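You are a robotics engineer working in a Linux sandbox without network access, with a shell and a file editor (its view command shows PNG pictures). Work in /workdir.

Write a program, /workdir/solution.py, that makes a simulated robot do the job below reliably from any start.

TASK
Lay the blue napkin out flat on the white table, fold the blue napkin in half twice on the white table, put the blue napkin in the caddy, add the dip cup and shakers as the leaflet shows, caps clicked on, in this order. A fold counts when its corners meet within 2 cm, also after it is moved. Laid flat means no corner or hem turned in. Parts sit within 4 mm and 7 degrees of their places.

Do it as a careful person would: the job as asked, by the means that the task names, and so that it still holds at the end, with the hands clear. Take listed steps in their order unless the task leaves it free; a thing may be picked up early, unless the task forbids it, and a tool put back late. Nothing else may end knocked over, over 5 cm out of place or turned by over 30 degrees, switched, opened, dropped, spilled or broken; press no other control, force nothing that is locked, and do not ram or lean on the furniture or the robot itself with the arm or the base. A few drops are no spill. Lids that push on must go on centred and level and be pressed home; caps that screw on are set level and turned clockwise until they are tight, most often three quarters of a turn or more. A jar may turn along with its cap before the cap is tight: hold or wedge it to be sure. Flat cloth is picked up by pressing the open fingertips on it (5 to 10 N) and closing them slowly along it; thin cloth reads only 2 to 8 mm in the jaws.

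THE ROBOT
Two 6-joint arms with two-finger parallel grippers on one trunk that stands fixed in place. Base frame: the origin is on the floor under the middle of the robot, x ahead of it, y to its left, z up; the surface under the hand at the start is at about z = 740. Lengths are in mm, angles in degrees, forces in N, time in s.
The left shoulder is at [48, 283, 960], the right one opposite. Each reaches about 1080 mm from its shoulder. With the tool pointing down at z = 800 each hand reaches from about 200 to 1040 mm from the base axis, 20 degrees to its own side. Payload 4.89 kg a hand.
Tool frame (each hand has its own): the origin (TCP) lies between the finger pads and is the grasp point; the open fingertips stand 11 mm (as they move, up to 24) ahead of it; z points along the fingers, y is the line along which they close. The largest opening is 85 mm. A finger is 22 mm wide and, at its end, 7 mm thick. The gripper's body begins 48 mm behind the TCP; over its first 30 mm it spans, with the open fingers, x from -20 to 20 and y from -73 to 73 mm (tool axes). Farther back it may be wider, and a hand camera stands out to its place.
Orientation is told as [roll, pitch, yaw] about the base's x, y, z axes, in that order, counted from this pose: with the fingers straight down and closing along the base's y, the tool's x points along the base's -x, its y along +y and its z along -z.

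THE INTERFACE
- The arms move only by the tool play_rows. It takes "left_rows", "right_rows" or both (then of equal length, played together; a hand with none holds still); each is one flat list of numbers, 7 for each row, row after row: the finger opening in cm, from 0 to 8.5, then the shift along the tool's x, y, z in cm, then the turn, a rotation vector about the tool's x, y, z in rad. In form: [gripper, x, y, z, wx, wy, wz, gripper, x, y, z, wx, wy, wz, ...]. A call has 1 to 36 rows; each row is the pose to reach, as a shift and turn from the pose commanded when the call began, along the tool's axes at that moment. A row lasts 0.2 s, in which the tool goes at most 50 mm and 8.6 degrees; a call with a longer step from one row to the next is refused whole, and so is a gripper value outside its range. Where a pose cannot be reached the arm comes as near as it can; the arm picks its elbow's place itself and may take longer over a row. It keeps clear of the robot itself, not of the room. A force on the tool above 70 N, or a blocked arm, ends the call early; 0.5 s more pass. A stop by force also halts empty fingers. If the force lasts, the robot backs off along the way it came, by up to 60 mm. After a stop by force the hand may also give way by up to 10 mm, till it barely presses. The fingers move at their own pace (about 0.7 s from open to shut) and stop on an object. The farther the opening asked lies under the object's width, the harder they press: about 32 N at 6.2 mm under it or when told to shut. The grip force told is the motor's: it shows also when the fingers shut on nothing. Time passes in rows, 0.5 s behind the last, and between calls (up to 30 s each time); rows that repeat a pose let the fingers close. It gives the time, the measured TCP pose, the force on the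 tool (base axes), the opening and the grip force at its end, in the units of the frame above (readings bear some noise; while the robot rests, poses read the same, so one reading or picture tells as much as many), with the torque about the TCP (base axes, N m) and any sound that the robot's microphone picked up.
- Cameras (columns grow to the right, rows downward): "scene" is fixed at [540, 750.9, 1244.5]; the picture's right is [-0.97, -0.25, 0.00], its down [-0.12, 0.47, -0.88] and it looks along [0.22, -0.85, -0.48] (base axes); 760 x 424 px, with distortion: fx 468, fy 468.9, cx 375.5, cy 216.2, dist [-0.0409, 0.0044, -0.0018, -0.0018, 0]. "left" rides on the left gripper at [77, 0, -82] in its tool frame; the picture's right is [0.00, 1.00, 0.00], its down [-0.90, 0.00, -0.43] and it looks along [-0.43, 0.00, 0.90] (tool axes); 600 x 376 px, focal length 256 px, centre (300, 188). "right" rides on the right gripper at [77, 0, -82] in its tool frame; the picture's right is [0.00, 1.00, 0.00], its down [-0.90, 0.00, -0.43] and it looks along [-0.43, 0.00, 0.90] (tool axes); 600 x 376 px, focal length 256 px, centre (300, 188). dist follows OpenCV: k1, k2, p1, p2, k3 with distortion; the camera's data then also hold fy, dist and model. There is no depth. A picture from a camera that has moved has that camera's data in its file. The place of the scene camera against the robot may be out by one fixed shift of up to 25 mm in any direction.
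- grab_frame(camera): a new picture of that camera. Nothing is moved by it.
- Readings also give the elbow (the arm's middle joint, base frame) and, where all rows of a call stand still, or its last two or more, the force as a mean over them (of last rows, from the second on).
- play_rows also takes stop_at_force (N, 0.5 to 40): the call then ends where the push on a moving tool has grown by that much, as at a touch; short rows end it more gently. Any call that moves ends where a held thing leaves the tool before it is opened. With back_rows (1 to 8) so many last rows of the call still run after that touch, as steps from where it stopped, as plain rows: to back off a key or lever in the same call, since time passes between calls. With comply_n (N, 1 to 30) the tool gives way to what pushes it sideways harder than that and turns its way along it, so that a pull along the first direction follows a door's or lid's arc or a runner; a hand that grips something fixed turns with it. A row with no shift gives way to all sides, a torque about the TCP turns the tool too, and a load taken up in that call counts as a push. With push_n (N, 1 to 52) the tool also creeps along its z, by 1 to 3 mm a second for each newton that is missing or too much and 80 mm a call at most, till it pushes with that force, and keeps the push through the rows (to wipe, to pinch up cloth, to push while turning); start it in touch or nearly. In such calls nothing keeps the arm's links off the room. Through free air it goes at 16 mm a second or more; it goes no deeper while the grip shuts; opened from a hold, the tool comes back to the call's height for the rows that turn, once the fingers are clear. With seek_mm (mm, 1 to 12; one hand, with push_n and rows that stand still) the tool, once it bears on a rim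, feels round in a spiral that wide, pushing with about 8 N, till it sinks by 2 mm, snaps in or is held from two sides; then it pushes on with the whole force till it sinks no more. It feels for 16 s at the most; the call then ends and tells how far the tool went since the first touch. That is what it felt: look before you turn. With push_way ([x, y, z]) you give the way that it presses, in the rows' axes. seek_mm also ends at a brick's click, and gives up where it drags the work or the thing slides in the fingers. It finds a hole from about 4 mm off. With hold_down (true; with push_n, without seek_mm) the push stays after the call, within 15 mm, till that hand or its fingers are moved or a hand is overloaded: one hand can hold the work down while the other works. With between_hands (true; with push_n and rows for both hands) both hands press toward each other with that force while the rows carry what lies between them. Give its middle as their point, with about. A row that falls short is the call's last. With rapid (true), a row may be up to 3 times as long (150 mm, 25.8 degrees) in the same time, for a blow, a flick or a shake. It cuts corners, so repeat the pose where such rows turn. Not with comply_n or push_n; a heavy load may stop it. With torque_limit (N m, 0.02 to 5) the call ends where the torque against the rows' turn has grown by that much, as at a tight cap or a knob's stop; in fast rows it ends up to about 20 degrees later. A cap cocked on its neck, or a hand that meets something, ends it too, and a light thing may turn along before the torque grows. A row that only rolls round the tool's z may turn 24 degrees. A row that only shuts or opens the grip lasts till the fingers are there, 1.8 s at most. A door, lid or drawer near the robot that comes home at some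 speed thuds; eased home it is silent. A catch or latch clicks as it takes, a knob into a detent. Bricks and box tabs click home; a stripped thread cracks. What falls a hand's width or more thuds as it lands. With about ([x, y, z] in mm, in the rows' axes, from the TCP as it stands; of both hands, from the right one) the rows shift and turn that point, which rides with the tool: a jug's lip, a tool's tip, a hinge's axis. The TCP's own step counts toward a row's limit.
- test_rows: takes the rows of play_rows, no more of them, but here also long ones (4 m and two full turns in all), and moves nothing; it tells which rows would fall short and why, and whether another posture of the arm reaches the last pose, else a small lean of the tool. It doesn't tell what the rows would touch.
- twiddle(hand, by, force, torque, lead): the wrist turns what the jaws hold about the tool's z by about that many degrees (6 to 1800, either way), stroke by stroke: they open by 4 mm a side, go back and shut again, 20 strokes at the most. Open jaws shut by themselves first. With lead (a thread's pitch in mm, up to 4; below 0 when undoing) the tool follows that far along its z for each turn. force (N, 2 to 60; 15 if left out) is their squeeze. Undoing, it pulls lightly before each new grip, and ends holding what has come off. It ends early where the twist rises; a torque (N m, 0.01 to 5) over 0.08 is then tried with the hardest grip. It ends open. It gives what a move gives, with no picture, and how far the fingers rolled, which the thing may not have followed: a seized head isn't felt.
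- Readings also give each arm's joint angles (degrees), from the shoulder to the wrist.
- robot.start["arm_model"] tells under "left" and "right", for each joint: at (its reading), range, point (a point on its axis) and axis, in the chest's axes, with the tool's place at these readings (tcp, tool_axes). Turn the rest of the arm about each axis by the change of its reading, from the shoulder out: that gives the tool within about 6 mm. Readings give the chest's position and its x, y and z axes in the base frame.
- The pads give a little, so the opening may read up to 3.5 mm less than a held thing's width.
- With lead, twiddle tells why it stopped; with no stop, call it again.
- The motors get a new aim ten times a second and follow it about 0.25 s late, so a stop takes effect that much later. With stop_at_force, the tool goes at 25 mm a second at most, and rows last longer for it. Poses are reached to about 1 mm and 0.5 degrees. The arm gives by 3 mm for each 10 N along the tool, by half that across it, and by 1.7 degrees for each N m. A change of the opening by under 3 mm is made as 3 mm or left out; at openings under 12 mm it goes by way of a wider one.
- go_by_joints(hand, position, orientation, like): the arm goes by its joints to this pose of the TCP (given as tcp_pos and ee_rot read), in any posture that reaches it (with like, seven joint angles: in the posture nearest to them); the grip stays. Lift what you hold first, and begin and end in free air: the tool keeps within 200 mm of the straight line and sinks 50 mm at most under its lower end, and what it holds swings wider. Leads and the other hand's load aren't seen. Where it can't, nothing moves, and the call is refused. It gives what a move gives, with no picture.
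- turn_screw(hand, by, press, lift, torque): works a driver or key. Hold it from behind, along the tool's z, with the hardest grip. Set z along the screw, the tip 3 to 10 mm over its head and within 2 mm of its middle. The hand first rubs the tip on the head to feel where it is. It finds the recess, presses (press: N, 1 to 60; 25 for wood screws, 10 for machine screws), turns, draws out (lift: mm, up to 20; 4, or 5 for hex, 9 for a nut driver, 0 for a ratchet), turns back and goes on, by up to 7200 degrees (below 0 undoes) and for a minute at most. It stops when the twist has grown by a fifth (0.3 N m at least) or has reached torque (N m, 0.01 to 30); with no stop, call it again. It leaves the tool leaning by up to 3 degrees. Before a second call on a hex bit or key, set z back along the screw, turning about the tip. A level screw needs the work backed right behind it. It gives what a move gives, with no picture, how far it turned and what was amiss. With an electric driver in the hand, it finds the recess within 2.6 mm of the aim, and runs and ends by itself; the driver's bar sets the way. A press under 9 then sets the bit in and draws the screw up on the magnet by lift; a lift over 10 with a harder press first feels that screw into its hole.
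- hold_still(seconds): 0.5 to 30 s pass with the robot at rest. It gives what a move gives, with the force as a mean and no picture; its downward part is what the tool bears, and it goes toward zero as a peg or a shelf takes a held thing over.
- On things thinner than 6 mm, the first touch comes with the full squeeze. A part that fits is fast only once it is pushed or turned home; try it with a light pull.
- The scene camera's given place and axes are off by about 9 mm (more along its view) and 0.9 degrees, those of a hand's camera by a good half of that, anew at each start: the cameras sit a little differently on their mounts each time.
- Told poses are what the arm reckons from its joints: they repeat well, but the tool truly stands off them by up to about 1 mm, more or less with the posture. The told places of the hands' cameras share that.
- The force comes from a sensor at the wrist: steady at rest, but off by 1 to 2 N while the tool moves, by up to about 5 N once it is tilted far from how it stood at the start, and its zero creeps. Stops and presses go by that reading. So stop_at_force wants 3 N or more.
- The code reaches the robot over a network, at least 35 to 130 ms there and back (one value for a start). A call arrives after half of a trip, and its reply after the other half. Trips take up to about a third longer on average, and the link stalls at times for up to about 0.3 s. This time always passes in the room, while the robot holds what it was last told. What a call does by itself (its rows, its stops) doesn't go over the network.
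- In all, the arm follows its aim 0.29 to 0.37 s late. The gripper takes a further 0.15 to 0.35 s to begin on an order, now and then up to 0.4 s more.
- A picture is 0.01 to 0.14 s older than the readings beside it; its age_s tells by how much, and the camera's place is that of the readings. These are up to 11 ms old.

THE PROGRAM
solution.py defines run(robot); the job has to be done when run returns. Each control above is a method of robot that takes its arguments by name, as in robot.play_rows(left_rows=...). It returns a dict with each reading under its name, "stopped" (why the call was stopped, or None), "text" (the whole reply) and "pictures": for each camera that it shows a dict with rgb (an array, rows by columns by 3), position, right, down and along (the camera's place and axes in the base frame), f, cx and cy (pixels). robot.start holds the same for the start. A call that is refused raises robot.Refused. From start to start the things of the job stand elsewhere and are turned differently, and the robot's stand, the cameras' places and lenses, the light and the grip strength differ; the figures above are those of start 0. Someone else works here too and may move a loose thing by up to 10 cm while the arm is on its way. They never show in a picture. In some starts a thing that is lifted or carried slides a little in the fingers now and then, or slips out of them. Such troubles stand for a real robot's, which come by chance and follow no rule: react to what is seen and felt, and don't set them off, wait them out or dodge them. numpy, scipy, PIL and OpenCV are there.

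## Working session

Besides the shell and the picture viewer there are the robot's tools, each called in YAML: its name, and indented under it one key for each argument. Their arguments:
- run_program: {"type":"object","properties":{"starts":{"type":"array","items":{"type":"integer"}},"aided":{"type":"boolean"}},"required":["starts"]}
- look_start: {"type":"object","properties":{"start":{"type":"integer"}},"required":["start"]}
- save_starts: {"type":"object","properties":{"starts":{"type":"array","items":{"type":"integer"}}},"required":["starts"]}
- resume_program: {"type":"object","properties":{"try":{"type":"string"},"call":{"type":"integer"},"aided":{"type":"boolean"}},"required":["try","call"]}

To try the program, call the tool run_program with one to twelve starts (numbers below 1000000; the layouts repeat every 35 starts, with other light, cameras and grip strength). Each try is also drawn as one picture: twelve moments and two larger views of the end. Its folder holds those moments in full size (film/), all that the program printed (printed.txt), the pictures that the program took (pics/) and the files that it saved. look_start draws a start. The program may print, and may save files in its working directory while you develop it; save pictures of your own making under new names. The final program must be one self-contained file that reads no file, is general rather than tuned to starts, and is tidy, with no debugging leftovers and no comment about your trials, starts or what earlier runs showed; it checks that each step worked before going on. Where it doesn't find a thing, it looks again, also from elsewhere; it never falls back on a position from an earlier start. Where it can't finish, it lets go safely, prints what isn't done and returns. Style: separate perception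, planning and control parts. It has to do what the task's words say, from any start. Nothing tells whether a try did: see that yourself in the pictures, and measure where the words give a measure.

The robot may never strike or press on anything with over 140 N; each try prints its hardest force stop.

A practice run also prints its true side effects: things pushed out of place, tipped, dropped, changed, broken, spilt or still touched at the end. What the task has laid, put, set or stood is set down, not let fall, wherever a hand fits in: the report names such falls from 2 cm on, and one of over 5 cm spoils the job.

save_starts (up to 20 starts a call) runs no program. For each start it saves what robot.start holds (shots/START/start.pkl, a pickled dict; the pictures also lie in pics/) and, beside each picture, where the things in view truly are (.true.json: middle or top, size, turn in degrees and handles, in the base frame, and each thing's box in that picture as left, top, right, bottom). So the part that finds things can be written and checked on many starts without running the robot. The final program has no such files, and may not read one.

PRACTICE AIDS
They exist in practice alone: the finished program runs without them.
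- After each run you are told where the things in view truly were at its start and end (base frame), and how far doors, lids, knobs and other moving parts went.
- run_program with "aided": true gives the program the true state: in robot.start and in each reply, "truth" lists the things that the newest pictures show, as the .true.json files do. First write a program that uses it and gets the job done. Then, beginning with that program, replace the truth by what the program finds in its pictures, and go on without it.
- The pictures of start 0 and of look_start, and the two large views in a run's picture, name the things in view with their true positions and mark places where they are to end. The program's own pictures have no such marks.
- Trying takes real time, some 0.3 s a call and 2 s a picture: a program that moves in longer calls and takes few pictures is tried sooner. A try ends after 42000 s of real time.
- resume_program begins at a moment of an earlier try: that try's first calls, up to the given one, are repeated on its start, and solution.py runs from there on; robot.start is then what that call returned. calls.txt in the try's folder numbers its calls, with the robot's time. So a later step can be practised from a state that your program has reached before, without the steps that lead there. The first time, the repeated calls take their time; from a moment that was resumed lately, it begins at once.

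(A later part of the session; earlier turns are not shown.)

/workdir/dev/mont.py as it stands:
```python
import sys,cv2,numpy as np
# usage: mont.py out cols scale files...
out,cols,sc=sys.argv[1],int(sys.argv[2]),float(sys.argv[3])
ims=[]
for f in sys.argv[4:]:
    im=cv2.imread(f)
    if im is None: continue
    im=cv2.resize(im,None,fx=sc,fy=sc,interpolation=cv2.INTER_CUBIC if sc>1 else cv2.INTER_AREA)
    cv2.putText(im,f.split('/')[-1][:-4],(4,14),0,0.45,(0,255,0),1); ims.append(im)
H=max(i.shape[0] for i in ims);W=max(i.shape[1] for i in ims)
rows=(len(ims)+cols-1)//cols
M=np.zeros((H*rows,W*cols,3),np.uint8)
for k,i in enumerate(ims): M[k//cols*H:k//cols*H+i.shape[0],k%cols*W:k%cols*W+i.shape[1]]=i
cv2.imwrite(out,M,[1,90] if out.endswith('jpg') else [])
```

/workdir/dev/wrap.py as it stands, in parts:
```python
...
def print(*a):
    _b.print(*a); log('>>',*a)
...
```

```bash
cd /workdir; cat runs/025_start100/log.txt | grep -v "hardest\|stops so far" | cut -c1-260 | head -80; ls runs/025_start100
```

```text
[0 c0 0s] variant 34.0
[33 c18 33s] calibrate Caddy(middle=array([ 688.8, -365.3]), angle=np.float64(0.28672467187400513)) Table(front=np.float64(502.77673159986773), left_end=None, work_y=np.float64(-7.270282681156459)) {'left': array([-4.2,  1.9, -4.7,  0.1,  0.4, -0.2]), 'right':
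[47 c30 54s] napkin [907.7 225.9] size [158.3 114.9] ang 30 sides [136.9  81.8 137.2  68.8] cover 0.086 TRUE open 0.23 top 797 K [[769, 270, 741], [764, 172, 749], [953, 227, 741], [931, 311, 741]] near [98, 98, 87, 87] max 217
[47 c30 54s] see_parts True 564.7297173188435 [('sal', 675, 41), ('sha', 611, 137), ('sha', 712, 307), ('dip', 564, 218), ('pep', 655, 407)]
[54 c32 61s] pinpoint dip cup [562.9 218.2] err[-1.1 -2.8] z762 tilt0
[69 c40 74s] set_down left dip cup [559.8 317.7] 0 err[-1.2 -0.3] z762 tilt0
[72 c42 77s] pinpoint shaker cap [611.  137.7] err[-1.  -2.3] z748 tilt0
[91 c52 129s] set_down left shaker cap [811.8 317.7] 0 err[-1.2 -0.3] z748 tilt0
[94 c54 133s] pinpoint salt shaker [674.1  39.4] err[-1.9 -2.6] z775 tilt0
[111 c61 167s] set_down left salt shaker [751.8 401.7] 0 err[-2.2 -1.3] z775 tilt0
[124 c73 185s] napkin [838.1 236.3] size [104.6 167.7] ang 27 sides [ 83.  110.1  94.4 146.8] cover 0.095 TRUE open 0.23 top 797 K [[847, 325, 741], [759, 283, 741], [953, 227, 741], [931, 311, 742]] near [85, 98, 87, 85] max 202
[124 c73 185s] see_parts True 564.7297173188435 [('sal', 752, 400), ('sha', 713, 307), ('dip', 560, 316), ('pep', 655, 407), ('sha', 812, 315)]
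[133 c77 194s] napkin [879.9 247.9] size [198.6 179.8] ang 22 sides [167.5  76.  199.7 157.8] cover 0.221 TRUE open 0.23 top 797 K [[847, 325, 741], [759, 283, 741], [953, 227, 741], [931, 311, 742]] near [85, 98, 87, 85] max 202
[147 c82 237s] pinch ('left', array([808.1, 192.4]), -64, 1.9)
[161 c88 309s] napkin [643.1 167.4] size [194.9 211.6] ang 15 sides [144.1 183.1 137.7 171.6] cover 0.261 TRUE open 0.25 top 795 K [[559, 118, 741], [683, 143, 777], [765, 91, 741], [617, 73, 741]] near [73, 103, 104, 73] max 208
[176 c92 467s] pinch ('right', array([628.5,  82.5]), -29, 1.9)
[190 c97 593s] shake_out
[197 c102 602s] napkin [745.3 -12. ] size [220.3 224.5] ang -0 sides [ 66.1 197.  215.2 251.6] cover 0.250 TRUE open 0.27 top 782 K [[622, 99, 755], [823, -19, 752], [670, 99, 741], [823, -128, 742]] near [50, 109, 50, 109] max 303
[206 c107 610s] napkin [750.3  -7.5] size [213. 233.] ang -0 sides [ 71.3 199.  209.1 244.1] cover 0.260 TRUE open 0.27 top 782 K [[622, 99, 755], [823, -19, 752], [670, 99, 741], [823, -128, 742]] near [50, 109, 50, 109] max 303
[220 c113 653s] pinch ('left', array([695.1,  89. ]), 35, 1.6) ('right', array([777.6, -72.5]), 35, 1.9)
[232 c117 727s] lay_by_hem
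[240 c122 736s] napkin [721.2 -24.1] size [286.  265.8] ang -3 sides [270.4 196.6 258.4 185.1] cover 0.506 TRUE open 0.51 top 780 K [[788, 115, 766], [661, -72, 741], [572, -136, 741], [805, -101, 746]] near [218, 110, 110, 147] max 332
[253 c128 778s] pinch ('left', array([597.9, -99.3]), 83, 1.9) ('right', array([ 772.4, -143.4]), 83, 2.4)
[265 c132 888s] lay_by_hem
[273 c137 896s] napkin [722.6 -15.8] size [309.3 254.2] ang -10 sides [259.3 251.6 258.6 233.5] cover 0.590 TRUE open 0.60 top 760 K [[560, -28, 746], [588, 120, 741], [791, 83, 743], [815, -162, 747]] near [151, 151, 206, 246] max 362
[286 c142 934s]    note: play_rows the left forearm leant on something, up to 82 N
[286 c142 934s]    note: play_rows stopped in row 12 (left hand): the arm was blocked (forearm on the other arm); the commanded pose is now the measured one
[287 c143 942s] pinch ('left', array([793.4,  91.3]), -95, 1.9) ('right', array([602. ,  83.5]), -95, 1.6)
[288 c144 953s]    note: play_rows the left forearm leant on something, up to 10 N
[288 c144 953s]    note: play_rows stopped in row 3 (left hand): the arm was blocked (arm near the other arm); the commanded pose is now the measured one
[288 c144 953s] >> trying again: stopped in row 3 (left hand): the arm was blocked (arm near the other arm); the commanded pose is now the measured one
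[301 c150 1020s] recover
[307 c154 1025s] napkin [706.7  -2.1] size [305.2 267.1] ang -8 sides [259.1 262.5 248.1 230.1] cover 0.586 TRUE open 0.60 top 760 K [[549, -8, 747], [571, 135, 743], [779, 100, 741], [799, -150, 747]] near [145, 145, 211, 251] max 365
[320 c160 1073s] pinch ('left', array([609.6, 112.1]), -6, 1.6) ('right', array([568.1, -63.2]), -6, 1.9)
[331 c164 1164s] lay_by_hem
[340 c169 1173s] napkin [706.  -11.7] size [291.3 234.6] ang 8 sides [283.3 210.8 275.  228.5] cover 0.566 TRUE open 0.58 top 771 K [[798, -27, 750], [808, 94, 771], [550, 80, 741], [570, -55, 741]] near [123, 123, 136, 136] max 282
[353 c174 1208s]    note: play_rows the right wrist leant on something, up to 11 N
[353 c175 1216s]    note: play_rows the left forearm leant on something, up to 7 N
[353 c175 1216s]    note: play_rows stopped in row 1 (left hand): the arm was blocked (forearm on the other arm); the commanded pose is now the measured one
[353 c175 1216s] >> trying again: stopped in row 1 (left hand): the arm was blocked (forearm on the other arm); the commanded pose is now the measured one
[355 c176 1236s]    note: play_rows the left forearm leant on something, up to 6 N
[356 c177 1245s]    note: play_rows the left forearm leant on something, up to 7 N
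[367 c181 1285s] recover
[372 c185 1291s] napkin [706.7  -9.3] size [288.7 236.7] ang 8 sides [282.4 224.9 226.5 231. ] cover 0.534 TRUE open 0.54 top 764 K [[796, -26, 747], [781, 95, 755], [565, 86, 741], [570, -55, 741]] near [122, 122, 141, 141] max 259
[385 c191 1332s] pinch ('left', array([579.2,  59.5]), 5, 1.9) ('right', array([ 617.2, -116.5]), 5, 1.9)
[396 c195 1425s] lay_by_hem
[404 c200 1434s] napkin [734.8 -36.1] size [292.4 239.5] ang 14 sides [249.9 212.3 247.2 234.6] cover 0.533 TRUE open 0.54 top 767 K [[598, -108, 744], [585, 48, 741], [816, 107, 743], [764, -97, 747]] near [157, 157, 211, 166] max 306
[418 c206 1488s] pinch ('left', array([793.5,  81.1]), -77, 1.6) ('right', array([619.2,  40.7]), -77, 1.9)
[430 c210 1595s] lay_by_hem
[438 c215 1602s] napkin [721.8  -4.1] size [298. 258.] ang 0 sides [289.1 243.1 274.6 233. ] cover 0.609 TRUE open 0.61 top 763 K [[570, -134, 741], [828, -106, 753], [805, 87, 754], [605, 23, 741]] near [161, 194, 194, 161] max 323
[450 c221 1636s] pinch ('left', array([603. ,  78.8]), -5, 2.4) ('right', array([588.3, -99.7]), -5, 1.6)
[462 c225 1722s] lay_by_hem
[470 c230 1730s] napkin [715.7   1.6] size [295.1 263. ] ang -0 sides [286.1 196.  286.2 254.1] cover 0.616 TRUE open 0.63 top 776 K [[821, -103, 743], [570, -124, 744], [569, 79, 742], [802, 62, 752]] near [166, 203, 203, 166] max 311
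[483 c236 1767s] pinch ('left', array([586.3,  82.9]), -1, 2.4) ('right', array([586.9, -96.7]), -1, 1.9)
[494 c240 1843s] lay_by_hem
[502 c245 1851s] napkin [716.1 -23.1] size [299.7 252.7] ang 5 sides [283.4 200.7 286.2 246.3] cover 0.595 TRUE open 0.62 top 781 K [[582, -163, 741], [821, -103, 742], [834, 67, 767], [569, 27, 741]] near [190, 172, 172, 190] max 342
[515 c251 1895s] pinch ('left', array([578.7,  52.9]), 6, 1.9) ('right', array([ 592.6, -127. ]), 6, 2.4)
[526 c255 1994s] lay_by_hem
[533 c260 2002s] napkin [709.9  21.5] size [307.9 258.9] ang 3 sides [290.6 229.3 269.5 230. ] cover 0.593 TRUE open 0.60 top 772 K [[819, -104, 749], [564, -111, 742], [556, 43, 745], [791, 153, 751]] near [255, 154, 154, 259] max 348
[546 c266 2045s] pinch ('left', array([596.9,  96. ]), 1, 1.6) ('right', array([600.2, -85. ]), 1, 1.9)
[557 c270 2114s] lay_by_hem
[576 c280 2129s] recover
[576 c280 2129s] >> stopped: 12 tries were not enough for the napkin folded in the caddy. Not done: the napkin folded in the caddy, the dip cup seated, the salt shaker seated, the pepper shaker seated, the cap on the salt shaker, the cap on the pepper shaker
[576 c280 2129s] END TRUE open 0.55 top 773 K [[596, -147, 741], [795, -105, 741], [778, 31, 766], [582, 35, 743]] near [183, 139, 139, 183] max 256
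calls.txt
film
film.png
log.txt
nap_030.jpg
nap_073.jpg
nap_077.jpg
nap_088.jpg
nap_102.jpg
nap_107.jpg
nap_122.jpg
nap_137.jpg
nap_154.jpg
nap_169.jpg
nap_185.jpg
nap_200.jpg
nap_215.jpg
nap_230.jpg
nap_245.jpg
nap_260.jpg
pics
printed.txt
solution.py
```

```bash
cd /workdir; python3 dev/mont.py dev/a.jpg 6 0.6 $(ls runs/025_start100/nap_*.jpg | head -6) $(ls runs/025_start101/nap_*.jpg | head -6) $(ls runs/025_start103/nap_*.jpg | head -6) $(ls runs/025_start109/nap_*.jpg | head -6) $(ls runs/025_start113/nap_*.jpg | head -6); nproc; free -g
```

```text
2
               total        used        free      shared  buff/cache   available
Mem:               3           0           3           0           0           3
Swap:              0           0           0
```

View /workdir/dev/a.jpg

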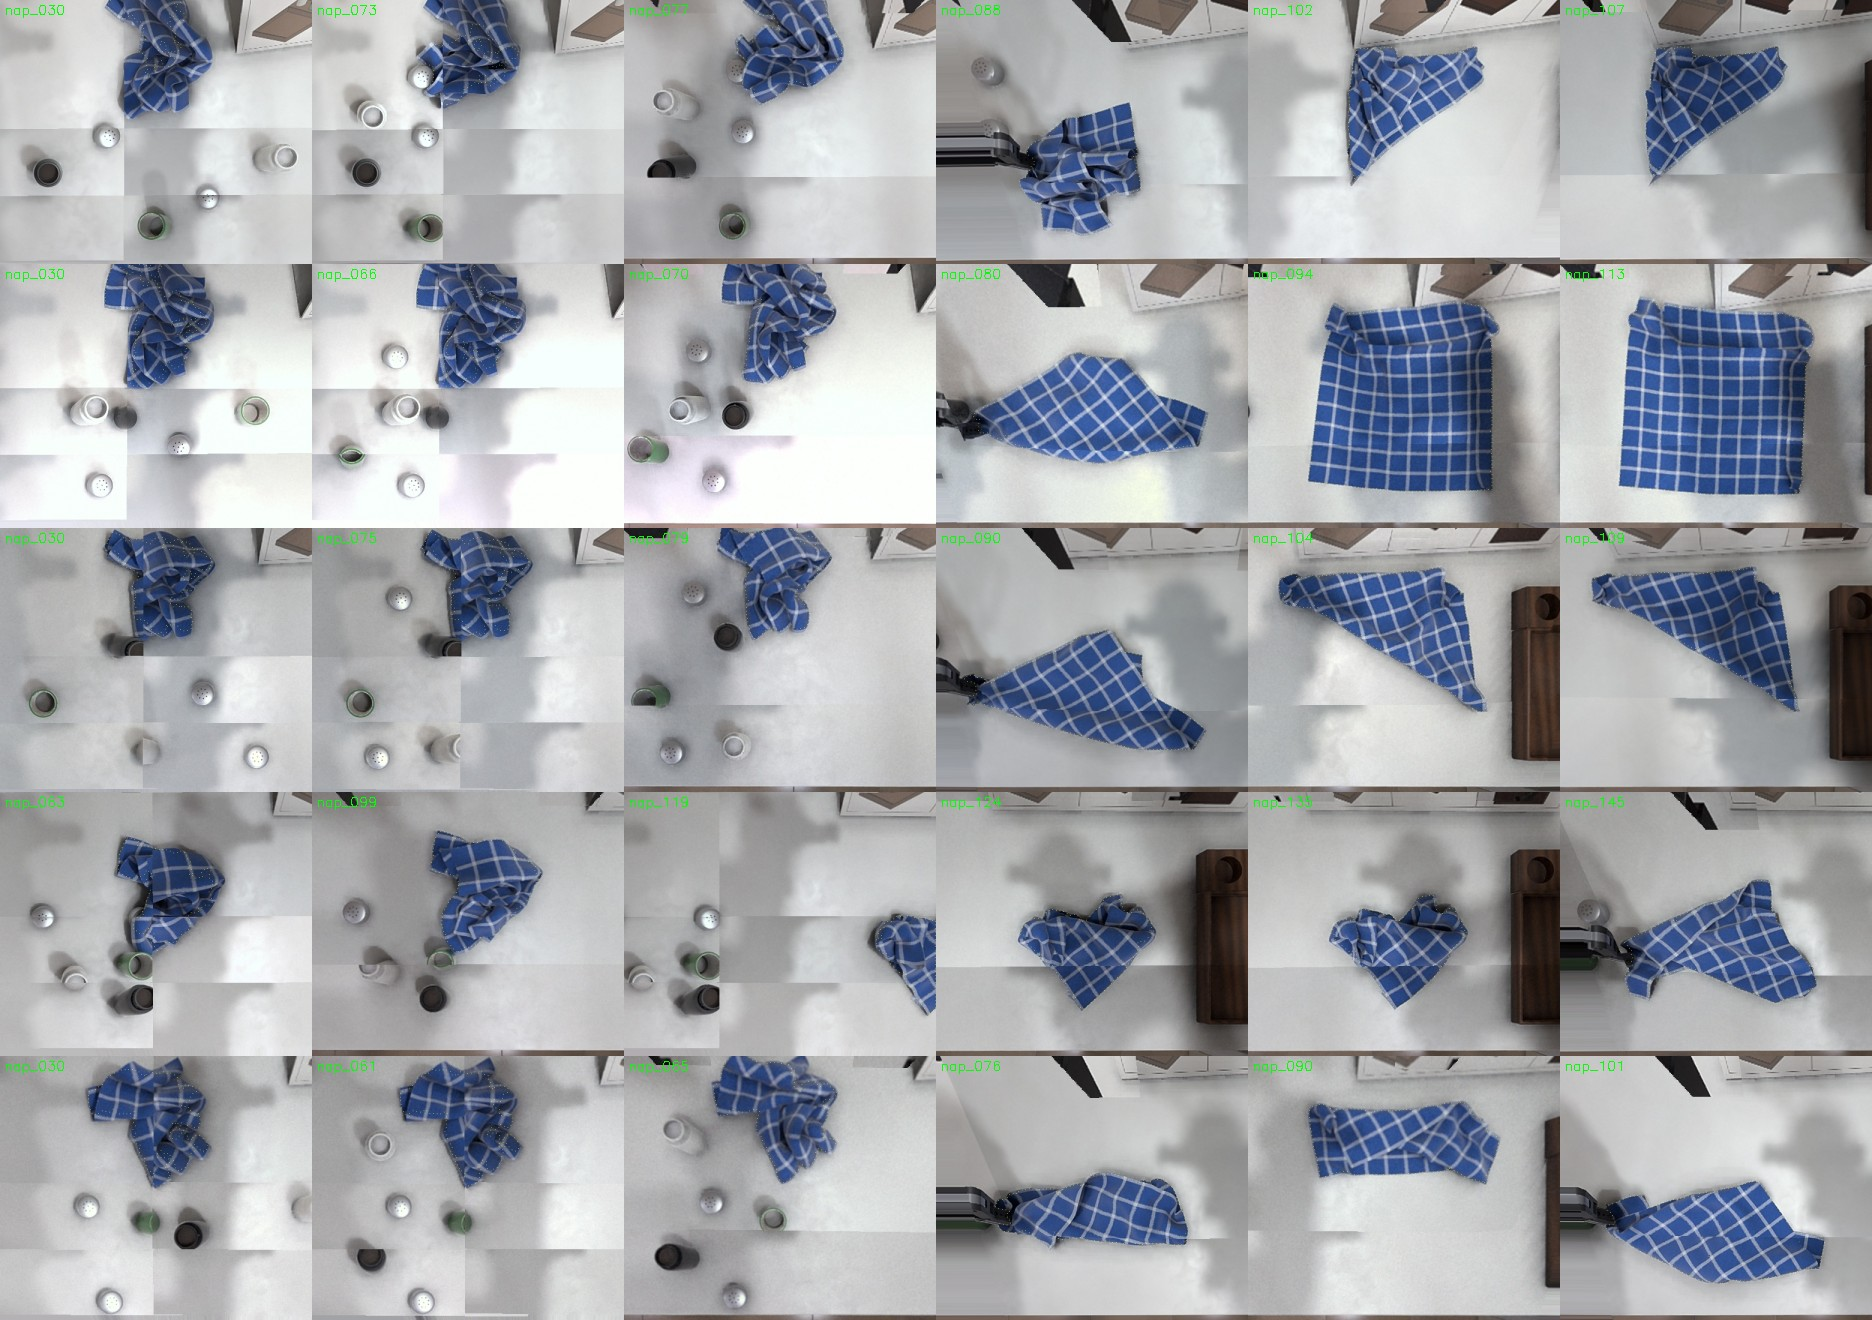

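```bash
cd /workdir; ls runs/*/j_flat.png; for d in $(ls runs/*/j_flat.png | xargs -n1 dirname); do grep -h "variants\|j_flat" $d/log.txt | cut -c1-220 | sed "s|^|$d |"; done; cat dev/top.py
```

```text
runs/010_start1/j_flat.png
runs/010_start13/j_flat.png
runs/010_start17/j_flat.png
runs/010_start18/j_flat.png
runs/010_start20/j_flat.png
runs/010_start22/j_flat.png
runs/010_start25/j_flat.png
runs/010_start4/j_flat.png
runs/010_start1 variants (1, 2) (array([555.45177619,  87.92027192]), np.float64(-69.86911000517426), 24) (array([ 665.44858288, -194.72528499]), np.float64(110.13088999482574), 36)
runs/010_start1 j_flat clock 105.0 real 528 {'own_corners': [[585.0, -211.0, 766.0], [777.0, -101.0, 749.0], [564.0, -254.0, 741.0], [858.0, -178.0, 753.0]], 'lies_open': 0.36, 'top_z': 782.0}
runs/010_start13 variants (5, 6) (array([588.0199362 ,  65.04825543]), np.float64(12.4174457900763), 20) (array([ 652.07771367, -232.3607539 ]), np.float64(57.4174457900763), 30)
runs/010_start13 j_flat clock 82.0 real 450 {'own_corners': [[637.0, 135.0, 743.0], [901.0, 118.0, 752.0], [765.0, -127.0, 742.0], [628.0, -201.0, 741.0]], 'lies_open': 0.72, 'top_z': 773.0}
runs/010_start17 variants (7, 8) (array([583.92248189,  97.60001047]), np.float64(-75.1334410458155), 20) (array([ 644.04031206, -151.70282873]), np.float64(-30.13344104581551), 46)
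runs/010_start17 j_flat clock 115.6 real 566 {'own_corners': [[576.0, -103.0, 779.0], [825.0, -144.0, 741.0], [576.0, -256.0, 742.0], [838.0, -146.0, 756.0]], 'lies_open': 0.36, 'top_z': 779.0}
runs/010_start18 variants (2, 1) (array([592.4722149 , 128.57393349]), np.float64(-78.8930033226277), 36) (array([ 645.19062974, -171.10638117]), np.float64(101.10699667737231), 24)
runs/010_start18 j_flat clock 89.2 real 541 {'own_corners': [[530.0, -171.0, 745.0], [550.0, 157.0, 741.0], [864.0, 143.0, 754.0], [850.0, -181.0, 759.0]], 'lies_open': 0.98, 'top_z': 759.0}
runs/010_start20 variants (4, 3) (array([604.3838462 , 163.83857061]), np.float64(3.9392988698810427), 24) (array([ 622.88229871, -155.95183074]), np.float64(-41.06070113011897), 30)
runs/010_start20 j_flat clock 97.6 real 544 {'own_corners': [[625.0, -144.0, 742.0], [481.0, -196.0, 664.0], [581.0, -41.0, 742.0], [850.0, -179.0, 752.0]], 'lies_open': 0.57, 'top_z': 782.0}
runs/010_start22 variants (8, 5) (array([541.50196047, 178.70020794]), np.float64(55.598430687567514), 46) (array([ 594.11679608, -114.13409912]), np.float64(10.598430687567514), 20)
runs/010_start22 j_flat clock 99.1 real 462 {'own_corners': [[863.0, 186.0, 763.0], [569.0, 156.0, 741.0], [487.0, 120.0, 660.0], [555.0, 197.0, 743.0]], 'lies_open': 0.34, 'top_z': 763.0}
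runs/010_start25 variants (6, 7) (array([824.52890078, 281.31626244]), np.float64(-45.41820994149711), 30) (array([833.10165429, 168.85364555]), np.float64(89.58179005850292), 20)
runs/010_start25 j_flat clock 92.2 real 230 {'own_corners': [[807.0, 294.0, 741.0], [812.0, 155.0, 741.0], [932.0, 215.0, 741.0], [971.0, 298.0, 741.0]], 'lies_open': 0.24, 'top_z': 797.0}
runs/010_start4 variants (3, 4) (array([559.38306009, 193.41371421]), np.float64(44.31385580216477), 30) (array([ 559.07099067, -126.1441325 ]), np.float64(-0.6861441978352332), 24)
runs/010_start4 j_flat clock 87.9 real 521 {'own_corners': [[634.0, -229.0, 741.0], [725.0, -32.0, 743.0], [556.0, -254.0, 741.0], [862.0, -189.0, 764.0]], 'lies_open': 0.41, 'top_z': 778.0}
# usage: top.py out cols span scale pkl...   rectified top views centred on the napkin with true corners
import sys
exec(open('/workdir/dev/lib.py').read())
out,cols,span,sc=sys.argv[1],int(sys.argv[2]),float(sys.argv[3]),float(sys.argv[4]); ims=[]
for f in sys.argv[5:]:
    pic=pickle.load(open(f,'rb')); t=[t for t in pic['truth'] if t['name']=='blue napkin'][0]; c=t['centre']
    n=int(span*sc); g=(n/2-np.arange(n))/sc
    X,Y=np.meshgrid(c[0]+g,c[1]+g,indexing='ij')
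    q=proj(pic,np.stack([X,Y,X*0+742],-1)).astype(np.float32)
    im=cv2.remap(pic['rgb'][:,:,::-1],q[...,0],q[...,1],cv2.INTER_CUBIC)
    for i,k in enumerate(t['own_corners']):
        k=np.array(k);o=pic['position'];k2=o+(k-o)*(742-o[2])/(k[2]-o[2])
        p=(int(n/2-(k2[1]-c[1])*sc),int(n/2-(k2[0]-c[0])*sc)); cv2.circle(im,p,4,(0,0,255),1); cv2.putText(im,str(i),(p[0]+5,p[1]),0,0.45,(0,0,255),1)
    cv2.putText(im,'/'.join(f.split('/')[-2:])[:-4]+' %.2f'%t['lies_open'],(4,14),0,0.45,(0,120,0),1); ims.append(im)
while len(ims)%cols: ims.append(ims[0]*0)
cv2.imwrite(out,np.vstack([np.hstack(ims[i:i+cols]) for i in range(0,len(ims),cols)]),[1,90])
```

```bash
cd /workdir; d=runs/010_start18; python3 dev/mont.py dev/a.jpg 3 1 $d/f_pinch_l.png $d/g_laid_l.png $d/h_open_l.png $d/i_up_l.png $d/i_up_r.png $d/j_flat.png
```

```text
(no output)
```

View /workdir/dev/a.jpg

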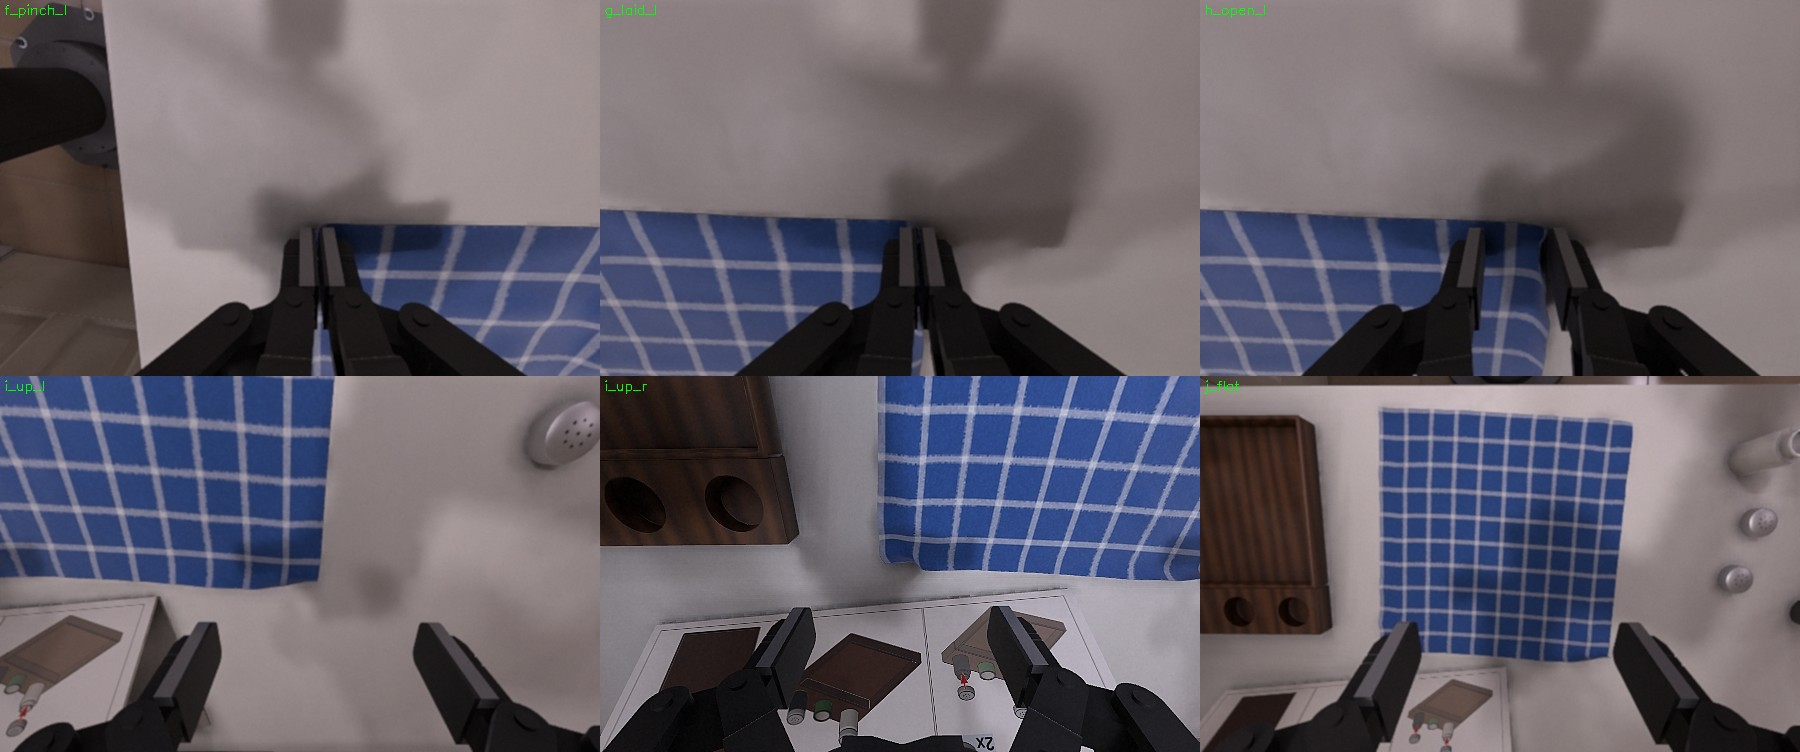

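```bash
cd /workdir; cat > /tmp/lay.py <<'E'
import json,glob,numpy as np
np.set_printoptions(precision=0,suppress=True,linewidth=200)
for s in range(35):
    T={}
    for f in glob.glob(f'shots/{s}/pics/*.true.json'):
        d=json.load(open(f)); d=d if isinstance(d,list) else d.get('things',d)
        for t in d: T.setdefault(t['name'],{})[tuple(t.get('centre',t.get('top',[0]))[:2])]=t
    if not T: continue
    ty=list(T['white table'].values())[0]['top'][1]
    n=list(T['blue napkin'].values())[0]
    K=np.array(n['own_corners'])[:,:2]-[0,ty]
    P=[(k[:3],int(c[0]),int(c[1]-ty)) for k in('dip cup','salt shaker','pepper shaker','shaker cap') for c in T.get(k,{})]
    print(s,int(ty),'nap',np.array(n['centre'][:2])-[0,ty],'Kx',K[:,0].min(),K[:,0].max(),' '.join('%s %d,%d'%p for p in P))
E
python3 /tmp/lay.py
```

```text
0 -55 nap [830. 265.] Kx 730.0 926.0 dip 674,97 sal 685,186 pep 832,389 sha 569,268 sha 610,367
1 -55 nap [853. 271.] Kx 765.0 962.0 dip 650,488 sal 682,163 pep 728,371 sha 815,480 sha 568,199
2 -55 nap [868. 276.] Kx 763.0 965.0 dip 563,360 sal 717,473 pep 587,176 sha 681,389 sha 766,357
3 -105 nap [796. 241.] Kx 705.0 851.0 dip 670,503 sal 846,383 pep 553,518 sha 578,325 sha 607,198
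4 -55 nap [769. 300.] Kx 667.0 853.0 dip 655,375 sal 583,130 pep 588,383 sha 732,519 sha 730,357
5 -105 nap [845. 300.] Kx 757.0 910.0 dip 568,234 sal 585,400 pep 657,283 sha 746,424 sha 668,406
6 -55 nap [883. 300.] Kx 799.0 992.0 dip 728,371 sal 640,360 pep 625,440 sha 590,190 sha 760,486
7 -105 nap [855. 267.] Kx 758.0 933.0 dip 581,510 sal 744,489 pep 643,187 sha 618,70 sha 759,552
8 45 nap [843. 328.] Kx 734.0 943.0 dip 665,349 sal 687,86 pep 648,264 sha 691,450 sha 534,412
9 -55 nap [872. 307.] Kx 769.0 955.0 dip 658,272 sal 578,273 pep 590,425 sha 680,79 sha 698,408
10 -55 nap [797. 250.] Kx 691.0 863.0 dip 658,335 sal 709,474 pep 616,263 sha 629,507 sha 557,379
11 -55 nap [859. 275.] Kx 752.0 929.0 dip 580,403 sal 714,158 pep 724,394 sha 634,491 sha 664,283
12 -55 nap [830. 265.] Kx 730.0 926.0 dip 621,140 sal 794,411 pep 671,294 sha 596,305 sha 568,512
13 -105 nap [885. 285.] Kx 781.0 1001.0 dip 777,416 sal 721,504 pep 915,459 sha 558,373 sha 604,224
14 -155 nap [822. 294.] Kx 711.0 874.0 dip 671,447 sal 651,558 pep 728,379 sha 589,502 sha 697,177
15 -5 nap [830. 265.] Kx 730.0 926.0 dip 633,436 sal 729,137 pep 610,228 sha 911,404 sha 640,326
16 -5 nap [798. 281.] Kx 702.0 832.0 dip 880,415 sal 629,228 pep 655,435 sha 656,334 sha 727,394
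17 -55 nap [830. 265.] Kx 730.0 926.0 dip 636,92 sal 702,160 pep 569,310 sha 623,447 sha 689,387
18 -55 nap [830. 265.] Kx 730.0 926.0 dip 635,267 sal 596,359 pep 801,470 sha 754,364 sha 677,385
19 -105 nap [884. 312.] Kx 781.0 990.0 dip 685,393 sal 614,425 pep 866,478 sha 565,532 sha 730,122
20 -55 nap [803. 257.] Kx 708.0 907.0 dip 656,402 sal 571,443 pep 622,188 sha 649,285 sha 827,453
21 -55 nap [866. 280.] Kx 747.0 943.0 dip 600,200 sal 579,478 pep 671,138 sha 797,410 sha 686,368
22 -5 nap [769. 200.] Kx 648.0 873.0 dip 633,276 sal 615,515 pep 628,207 sha 789,380 sha 861,539
23 -55 nap [849. 282.] Kx 749.0 954.0 dip 816,375 sal 669,413 pep 666,293 sha 600,339 sha 690,73
24 -5 nap [877. 324.] Kx 777.0 961.0 dip 804,450 sal 558,294 pep 661,354 sha 566,402 sha 668,164
25 -55 nap [847. 293.] Kx 766.0 926.0 dip 641,191 sal 666,372 pep 665,83 sha 593,351 sha 859,443
26 -55 nap [842. 294.] Kx 738.0 945.0 dip 662,258 sal 646,169 pep 674,479 sha 722,394 sha 667,541
27 -55 nap [830. 265.] Kx 730.0 926.0 dip 916,456 sal 731,156 pep 934,390 sha 636,378 sha 774,477
28 -105 nap [853. 327.] Kx 765.0 928.0 dip 660,433 sal 588,233 pep 555,514 sha 678,234 sha 760,456
29 -55 nap [850. 292.] Kx 769.0 954.0 dip 712,166 sal 767,408 pep 623,404 sha 561,510 sha 630,301
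30 -55 nap [856. 270.] Kx 764.0 953.0 dip 564,276 sal 676,97 pep 656,465 sha 714,364 sha 612,195
31 -155 nap [849. 272.] Kx 755.0 922.0 dip 695,133 sal 695,410 pep 687,338 sha 574,383 sha 640,246
32 -55 nap [845. 291.] Kx 733.0 912.0 dip 604,194 sal 575,270 pep 559,390 sha 692,242 sha 638,486
33 -55 nap [853. 311.] Kx 758.0 908.0 dip 653,507 sal 569,335 pep 745,384 sha 561,156 sha 666,243
34 45 nap [846. 337.] Kx 720.0 948.0 dip 651,300 sal 564,226 pep 557,409 sha 693,497 sha 747,368
```

```bash
cd /workdir; for d in runs/025_*; do echo $d; grep -B3 -A1 "shake_out" $d/log.txt | grep -v "note:" | sed -e 's/array//g; s/size.*cover/cov/' | cut -c1-190; done | head -90
```

```text
runs/025_start100
[147 c82 237s] pinch ('left', ([808.1, 192.4]), -64, 1.9)
[161 c88 309s] napkin [643.1 167.4] cov 0.261 TRUE open 0.25 top 795 K [[559, 118, 741], [683, 143, 777], [765, 91, 741], [617, 73, 741]] near [73, 103, 104, 73] max 208
[176 c92 467s] pinch ('right', ([628.5,  82.5]), -29, 1.9)
[190 c97 593s] shake_out
[197 c102 602s] napkin [745.3 -12. ] cov 0.250 TRUE open 0.27 top 782 K [[622, 99, 755], [823, -19, 752], [670, 99, 741], [823, -128, 742]] near [50, 109, 50, 109] max 303
runs/025_start101
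[140 c75 227s] pinch ('left', ([777. ,  90.5]), -31, 2.0)
[152 c80 283s] napkin [693.  -38.5] cov 0.394 TRUE open 0.40 top 792 K [[740, -42, 758], [647, 133, 790], [667, -125, 741], [686, -233, 742]] near [112, 201, 110, 110] max 371
[166 c84 377s] pinch ('right', ([767.9, -74. ]), 42, 7.6)
[180 c89 489s] shake_out
[189 c94 499s] napkin [714.5 -92.5] cov 0.783 TRUE open 0.77 top 768 K [[836, -234, 741], [861, 20, 759], [571, 68, 741], [562, -216, 752]] near [256, 256, 284, 275] max 402
--
[406 c192 1474s] shake_out
--
[465 c216 1715s] shake_out
runs/025_start103
[157 c84 241s] pinch ('left', ([779. , 216.7]), -56, 2.5)
[170 c90 304s] napkin [675.8  59.2] cov 0.371 TRUE open 0.37 top 779 K [[739, 28, 741], [655, 233, 759], [643, -32, 743], [597, -133, 745]] near [113, 222, 111, 111] max 371
[185 c94 431s] pinch ('right', ([714.6,  -4.7]), 83, 2.5)
[200 c99 570s] shake_out
[208 c104 578s] napkin [800.5 -74. ] cov 0.339 TRUE open 0.35 top 770 K [[817, -115, 741], [824, 109, 758], [763, -143, 742], [627, -200, 761]] near [61, 225, 61, 149] max 366
--
[332 c153 1119s] pinch ('left', ([ 587.9, -104.1]), -46, 2.5)
[344 c158 1222s] napkin [648.   89.5] cov 0.512 TRUE open 0.49 top 783 K [[647, -46, 741], [668, 236, 748], [698, 40, 742], [641, -118, 743]] near [72, 198, 100, 72] max 355
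[355 c162 1318s] pinch ('right', ([532.7,  -2.1]), -81, 2.5)
[369 c167 1453s] shake_out
[377 c172 1460s] napkin [740.8 -14.5] cov 0.482 TRUE open 0.48 top 773 K [[762, -146, 743], [831, 108, 741], [629, 128, 741], [738, -158, 741]] near [27, 203, 203, 27] max 306
[391 c177 1499s] pinch ('left', ([ 695.4, -137.6]), -43, 1.6)
[404 c182 1590s] napkin [651.8  67.8] cov 0.474 TRUE open 0.46 top 784 K [[650, -44, 741], [679, -136, 750], [635, -3, 741], [662, 216, 773]] near [44, 97, 44, 223] max 353
[420 c186 1714s] pinch ('right', ([786.1, -11.2]), -81, 1.9)
[435 c191 1836s] shake_out
[443 c196 1845s] napkin [760.2 -25.7] cov 0.614 TRUE open 0.62 top 769 K [[726, -119, 741], [713, -213, 746], [573, 87, 741], [827, 131, 760]] near [95, 95, 257, 258] max 363
runs/025_start104
[259 c144 410s] pinch ('left', ([774.9, 254.1]), -59, 1.6)
[273 c150 536s] napkin [643.4 144.2] cov 0.361 TRUE open 0.37 top 782 K [[692, 126, 748], [655, 332, 771], [721, 71, 748], [524, -42, 755]] near [62, 211, 62, 227] max 397
[283 c154 599s] pinch ('right', ([714.9,  82.1]), 43, 1.6)
[295 c159 677s] shake_out
[303 c164 686s] napkin [691.6  81. ] cov 0.761 TRUE open 0.77 top 767 K [[571, 143, 741], [834, 234, 754], [851, -61, 752], [536, -53, 741]] near [199, 279, 295, 199] max 414
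--
[399 c202 1272s] shake_out
--
[534 c259 2004s] shake_out
runs/025_start105
[156 c81 253s] pinch ('left', ([745.2, 166.2]), -45, 1.6)
[169 c86 301s] napkin [678.6  44.3] cov 0.509 TRUE open 0.50 top 784 K [[682, -49, 741], [643, 232, 784], [681, -35, 741], [633, -164, 741]] near [14, 273, 14, 125] max 398
[179 c90 364s] pinch ('right', ([769.9,  -8.3]), 83, 2.0)
[193 c95 461s] shake_out
[200 c100 473s] napkin [746.1 -49.6] cov 0.724 TRUE open 0.74 top 770 K [[552, 17, 742], [828, 141, 770], [837, -148, 766], [646, -242, 741]] near [276, 289, 214, 214] max 425
runs/025_start109
[287 c140 585s] pinch ('left', ([ 615.3, -102. ]), -21, 1.6)
[300 c145 654s] napkin [640.7 106.8] cov 0.324 TRUE open 0.32 top 775 K [[585, 218, 741], [709, 125, 741], [648, -30, 741], [782, 15, 757]] near [155, 133, 142, 133] max 283
[310 c149 698s] pinch ('right', ([775.8,  27.6]), 65, 1.6)
[323 c154 799s] shake_out
[331 c159 807s] napkin [721.7  31.2] cov 0.734 TRUE open 0.73 top 768 K [[743, 126, 742], [594, 190, 741], [545, -88, 746], [820, -141, 761]] near [162, 162, 280, 279] max 401
runs/025_start113
[141 c70 243s] pinch ('left', ([762.5, 339.1]), -51, 4.0)
[157 c76 323s] napkin [679.3 210.9] cov 0.249 TRUE open 0.25 top 781 K [[610, 271, 754], [700, 237, 745], [636, 115, 741], [680, 60, 760]] near [97, 97, 73, 73] max 222
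[169 c80 441s] pinch ('right', ([719.2, 106.5]), 70, 2.0)
[183 c85 598s] shake_out
[192 c90 606s] napkin [794.5  81. ] cov 0.290 TRUE open 0.30 top 774 K [[748, 169, 749], [736, 210, 741], [746, -37, 741], [795, -81, 741]] near [43, 43, 66, 66] max 297
[208 c95 646s] pinch ('left', ([736.3, -49.4]), -57, 1.6)
[223 c101 723s] napkin [635.7 178.6] cov 0.351 TRUE open 0.35 top 779 K [[697, 121, 741], [631, -3, 748], [697, 111, 741], [703, 298, 747]] near [10, 132, 10, 177] max 309
[232 c105 795s] pinch ('right', ([710.8, 109.6]), 38, 9.5)
[245 c110 896s] shake_out
[253 c115 905s] napkin [715.8  91.3] cov 0.823 TRUE open 0.84 top 760 K [[509, 200, 741], [614, -112, 741], [774, -6, 741], [828, 279, 741]] near [329, 192, 192, 290] max 446
runs/025_start114
[174 c92 284s] pinch ('left', ([771.6, 256. ]), -83, 2.0)
[189 c98 367s] napkin [699.   54.3] cov 0.325 TRUE open 0.33 top 778 K [[655, 226, 748], [678, -24, 767], [751, -136, 767], [623, 63, 741]] near [166, 106, 134, 106] max 375
[204 c102 525s] pinch ('right', ([641.5,  -1.2]), -51, 2.7)
[219 c107 645s] shake_out
[227 c112 652s] napkin [744.  -35.9] cov 0.632 TRUE open 0.63 top 777 K [[828, 86, 749], [857, -97, 762], [645, -165, 742], [548, 30, 741]] near [186, 186, 218, 218] max 335
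```

```bash
cd /workdir; python3 - <<'E'
import pickle,numpy as np
np.set_printoptions(precision=2,suppress=True,linewidth=200)
s=pickle.load(open('shots/0/start.pkl','rb'))
for h in('left','right'):
    m=s['arm_model'][h]
    print(h,type(m), m.keys() if isinstance(m,dict) else '')
    for k,v in m.items():
        if isinstance(v,list) and isinstance(v[0],dict):
            for j in v: print('  ',j)
        else: print('  ',k,v)
E
grep -h "leant\|blocked\|pinch (" runs/025_start10[0345]/log.txt runs/025_start11*/log.txt runs/025_start109/log.txt | sed 's/array//g' | grep -B1 -A1 "leant" | cut -c1-170 | head -50
```

```text
left <class 'dict'> dict_keys(['at', 'range', 'point', 'axis', 'slides', 'tcp', 'tool_axes'])
   at [5.16, 4.72, 0.0, 108.37, 113.15, 89.98, 5.16]
   range [[-170.0, 170.0], [-95.0, 112.0], [0.0, 0.0], [2.0, 164.0], [-66.0, 273.0], [-170.0, 170.0], [-175.0, 175.0]]
   point [[60.0, 420.0, 0.0], [47.6, 282.6, 0.0], [47.6, 282.6, 0.0], [94.2, 409.9, 423.6], [453.3, 377.4, 269.9], [441.9, 250.9, 269.9], [541.6, 241.9, 170.0]]
   axis [[0.0, 0.0, -1.0], [0.09, 0.9959, 0.0], [0.0, 0.0, 0.0], [0.09, 0.9959, 0.0], [-0.09, -0.9959, 0.0], [0.9959, -0.09, 0.0011], [-0.0011, 0.0004, 1.0]]
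   slides [False, False, False, False, False, False, False]
   tcp [541.8, 241.8, 27.9]
   tool_axes [[-1.0, 0.0001, -0.0011], [0.0001, 1.0, -0.0004], [0.0011, -0.0004, -1.0]]
right <class 'dict'> dict_keys(['at', 'range', 'point', 'axis', 'slides', 'tcp', 'tool_axes'])
   at [3.79, 20.15, 0.0, 89.35, 109.52, 89.93, 3.61]
   range [[-170.0, 170.0], [-95.0, 112.0], [0.0, 0.0], [2.0, 164.0], [-66.0, 273.0], [-170.0, 170.0], [-175.0, 175.0]]
   point [[60.0, -420.0, 0.0], [50.9, -282.3, 0.0], [50.9, -282.3, 0.0], [205.7, -403.3, 399.0], [574.4, -378.9, 268.1], [566.0, -252.2, 268.1], [665.8, -245.4, 168.1]]
   axis [[0.0, 0.0, 1.0], [-0.0661, 0.9978, 0.0], [0.0, 0.0, 0.0], [-0.0661, 0.9978, 0.0], [0.0661, -0.9978, 0.0], [-0.9978, -0.0661, -0.0003], [0.0003, 0.0012, -1.0]]
   slides [False, False, False, False, False, False, False]
   tcp [665.8, -245.3, 26.1]
   tool_axes [[-1.0, -0.0032, -0.0003], [-0.0032, 1.0, 0.0012], [0.0003, 0.0012, -1.0]]
[253 c128 778s] pinch ('left', ([597.9, -99.3]), 83, 1.9) ('right', ([ 772.4, -143.4]), 83, 2.4)
[286 c142 934s]    note: play_rows the left forearm leant on something, up to 82 N
[286 c142 934s]    note: play_rows stopped in row 12 (left hand): the arm was blocked (forearm on the other arm); the commanded pose is now the measured one
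[287 c143 942s] pinch ('left', ([793.4,  91.3]), -95, 1.9) ('right', ([602. ,  83.5]), -95, 1.6)
[288 c144 953s]    note: play_rows the left forearm leant on something, up to 10 N
[288 c144 953s]    note: play_rows stopped in row 3 (left hand): the arm was blocked (arm near the other arm); the commanded pose is now the measured one
--
[320 c160 1073s] pinch ('left', ([609.6, 112.1]), -6, 1.6) ('right', ([568.1, -63.2]), -6, 1.9)
[353 c174 1208s]    note: play_rows the right wrist leant on something, up to 11 N
[353 c175 1216s]    note: play_rows the left forearm leant on something, up to 7 N
[353 c175 1216s]    note: play_rows stopped in row 1 (left hand): the arm was blocked (forearm on the other arm); the commanded pose is now the measured one
[353 c175 1216s] >> trying again: stopped in row 1 (left hand): the arm was blocked (forearm on the other arm); the commanded pose is now the measured one
[355 c176 1236s]    note: play_rows the left forearm leant on something, up to 6 N
[356 c177 1245s]    note: play_rows the left forearm leant on something, up to 7 N
[385 c191 1332s] pinch ('left', ([579.2,  59.5]), 5, 1.9) ('right', ([ 617.2, -116.5]), 5, 1.9)
--
[283 c154 599s] pinch ('right', ([714.9,  82.1]), 43, 1.6)
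[315 c169 709s]    note: play_rows the right forearm leant on something, up to 53 N
[316 c170 714s]    note: play_rows the left wrist leant on something, up to 51 N
[316 c170 714s] pinch ('left', ([590. , -41.5]), 89, 2.3) ('right', ([775.1, -45.1]), 89, 2.3)
[318 c171 724s]    note: play_rows the left wrist leant on something, up to 50 N
[318 c171 724s]    note: play_rows stopped in row 5 (right hand): the arm was blocked (forearm on the other arm); the commanded pose is now the measured one
[318 c171 724s] >> trying again: stopped in row 5 (right hand): the arm was blocked (forearm on the other arm); the commanded pose is now the measured one
[319 c172 734s]    note: play_rows the left wrist leant on something, up to 5 N
[321 c173 746s]    note: play_rows the right forearm leant on something, up to 9 N
[361 c187 958s] pinch ('left', ([648.6, -34.8]), -66, 1.6)
--
[420 c213 1316s] pinch ('left', ([739.8, 240.7]), -62, 2.3) ('right', ([580.3, 155.7]), -62, 2.3)
[451 c227 1453s]    note: play_rows the left forearm leant on something, up to 60 N
[451 c227 1453s]    note: play_rows stopped in row 11 (right hand): the arm was blocked (hand on the other arm); the commanded pose is now the measured one
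[452 c228 1464s]    note: play_rows the left forearm leant on something, up to 12 N
[452 c228 1464s] pinch ('left', ([780.2, 194.5]), -85, 2.0) ('right', ([588.4, 182.7]), -85, 2.9)
[454 c229 1482s]    note: play_rows the left forearm leant on something, up to 14 N
[498 c245 1696s] pinch ('left', ([634.6, -27.7]), -33, 2.3)
--
[438 c211 1451s] pinch ('left', ([576.8,  83.9]), 0, 2.0) ('right', ([577.1, -96.3]), 0, 2.0)
[469 c225 1568s]    note: play_rows the right forearm leant on something, up to 67 N
[469 c225 1568s]    note: play_rows stopped in row 11 (right hand): the arm was blocked (forearm on the other arm); the commanded pose is now the measured one
--
[401 c181 1465s] pinch ('left', ([593.3, 182.1]), 7, 2.0) ('right', ([621.3, -30.4]), 7, 2.3)
[434 c195 1598s]    note: play_rows the right forearm leant on something, up to 48 N
[435 c196 1606s]    note: play_rows the right forearm leant on something, up to 47 N
[435 c196 1606s] pinch ('left', ([611.5, -49.2]), 89, 2.3) ('right', ([794.6, -60.4]), 89, 2.3)
[439 c197 1634s]    note: play_rows the left wrist leant on something, up to 45 N
[470 c211 1742s] pinch ('left', ([573. , 181.3]), -2, 2.0) ('right', ([568.3,   0.7]), -2, 2.0)
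--
[375 c180 969s] pinch ('left', ([603. , 161.6]), -11, 1.6) ('right', ([574.2, -16.1]), -11, 2.0)
[407 c194 1097s]    note: play_rows the left forearm leant on something, up to 76 N
[407 c194 1097s]    note: play_rows stopped in row 11 (left hand): the arm was blocked (forearm on the other arm); the commanded pose is now the measured one
[408 c195 1103s]    note: play_rows the left forearm leant on something, up to 16 N
```

```bash
cd /workdir; grep -v "hardest\|stops so far" runs/025_start104/log.txt | sed -e 's/array//g; s/TRUE.*//' | cut -c1-200 | sed -n 3,42p; python3 dev/mont.py dev/a.jpg 4 0.8 $(ls runs/025_start104/nap_*.jpg | head -8)
```

```text
[63 c42 81s] napkin [876.4 478.5] size [53.  71.8] ang -36 sides [41.  62.  26.4 51.6] cover 0.022 
[63 c42 82s] see_parts True 668.4193149828659 [('sal', 564, 271), ('sha', 693, 542), ('dip', 651, 345), ('pep', 557, 455), ('sha', 952, 398)]
[78 c44 93s] pinpoint dip cup [650.7 345. ] err[-0.3  0. ] z762 tilt0
[93 c54 108s] set_down left dip cup [656.2 417.4] 0 err[-0.8  1.4] z762 tilt0
[95 c56 111s] pinpoint salt shaker [564.3 271.6] err[0.3 0.6] z775 tilt0
[113 c66 150s] set_down left salt shaker [752.2 417.4] 0 err[4.2 3.4] z776 tilt1
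[140 c90 197s] napkin [884.1 469.2] size [69.  56.7] ang 11 sides [67.5 12.4 62.6 47.8] cover 0.022 
[140 c90 197s] see_parts True 668.4193149828659 [('sal', 748, 414), ('sha', 693, 542), ('dip', 656, 416), ('pep', 557, 455), ('sha', 981, 371)]
[161 c93 212s] pinpoint shaker cap None 
[163 c95 213s] pinpoint shaker cap None 
[163 c95 213s] >> trying again: the shaker cap is no longer where it was seen
[199 c122 259s] napkin [836.1 361.6] size [64.6 96.8] ang -41 sides [41.2 90.9 58.7 68. ] cover 0.027 
[199 c122 259s] see_parts True 668.4193149828659 [('sha', 692, 543), ('sal', 748, 415), ('dip', 656, 417), ('pep', 557, 456), ('sha', 952, 399)]
[216 c126 271s] napkin [861.8 396.9] size [239.9 177.3] ang 29 sides [189.2 125.2 225.7 136.6] cover 0.255 
[233 c131 329s] pinch ('left', ([787. , 332.3]), -33, 7.6)
[235 c132 348s]    note: play_rows stopped in row 10 (left hand): the held thing left the tool; the commanded pose is now the measured one
[235 c132 348s] >> trying again: stopped in row 10 (left hand): the held thing left the tool; the commanded pose is now the measured one
[242 c135 353s] recover
[246 c139 358s] napkin [848.2 385.9] size [274.5 194.3] ang 27 sides [253.2 156.5 198.5 186.9] cover 0.274 
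[259 c144 410s] pinch ('left', ([774.9, 254.1]), -59, 1.6)
[273 c150 536s] napkin [643.4 144.2] size [182.1 409.2] ang -11 sides [229.6 276.7  29.6 410.2] cover 0.361 
[283 c154 599s] pinch ('right', ([714.9,  82.1]), 43, 1.6)
[295 c159 677s] shake_out
[303 c164 686s] napkin [691.6  81. ] size [322.9 318.1] ang 3 sides [314.4 314.4 295.9 250.1] cover 0.761 
[315 c169 709s]    note: play_rows the right forearm leant on something, up to 53 N
[316 c170 714s]    note: play_rows the left wrist leant on something, up to 51 N
[316 c170 714s] pinch ('left', ([590. , -41.5]), 89, 2.3) ('right', ([775.1, -45.1]), 89, 2.3)
[318 c171 724s]    note: play_rows the left wrist leant on something, up to 50 N
[318 c171 724s]    note: play_rows stopped in row 5 (right hand): the arm was blocked (forearm on the other arm); the commanded pose is now the measured one
[318 c171 724s] >> trying again: stopped in row 5 (right hand): the arm was blocked (forearm on the other arm); the commanded pose is now the measured one
[319 c172 734s]    note: play_rows the left wrist leant on something, up to 5 N
[321 c173 746s]    note: play_rows the right forearm leant on something, up to 9 N
[334 c177 831s] heap_in_middle
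[337 c178 834s] recover
[342 c182 839s] napkin [718.4  31.2] size [159.3 218.3] ang -39 sides [139.7 154.8 123.5 121.7] cover 0.217 
[361 c187 958s] pinch ('left', ([648.6, -34.8]), -66, 1.6)
[375 c193 1088s] napkin [665.2 165.1] size [189.3 356.1] ang 23 sides [170.2 270.1 102.6 336.9] cover 0.432 
[385 c197 1172s] pinch ('right', ([778. , 113.9]), 77, 2.0)
[399 c202 1272s] shake_out
[407 c207 1280s] napkin [747.3  87.1] size [307.6 310.1] ang 26 sides [185.  311.2 243.8 272.4] cover 0.661 
```

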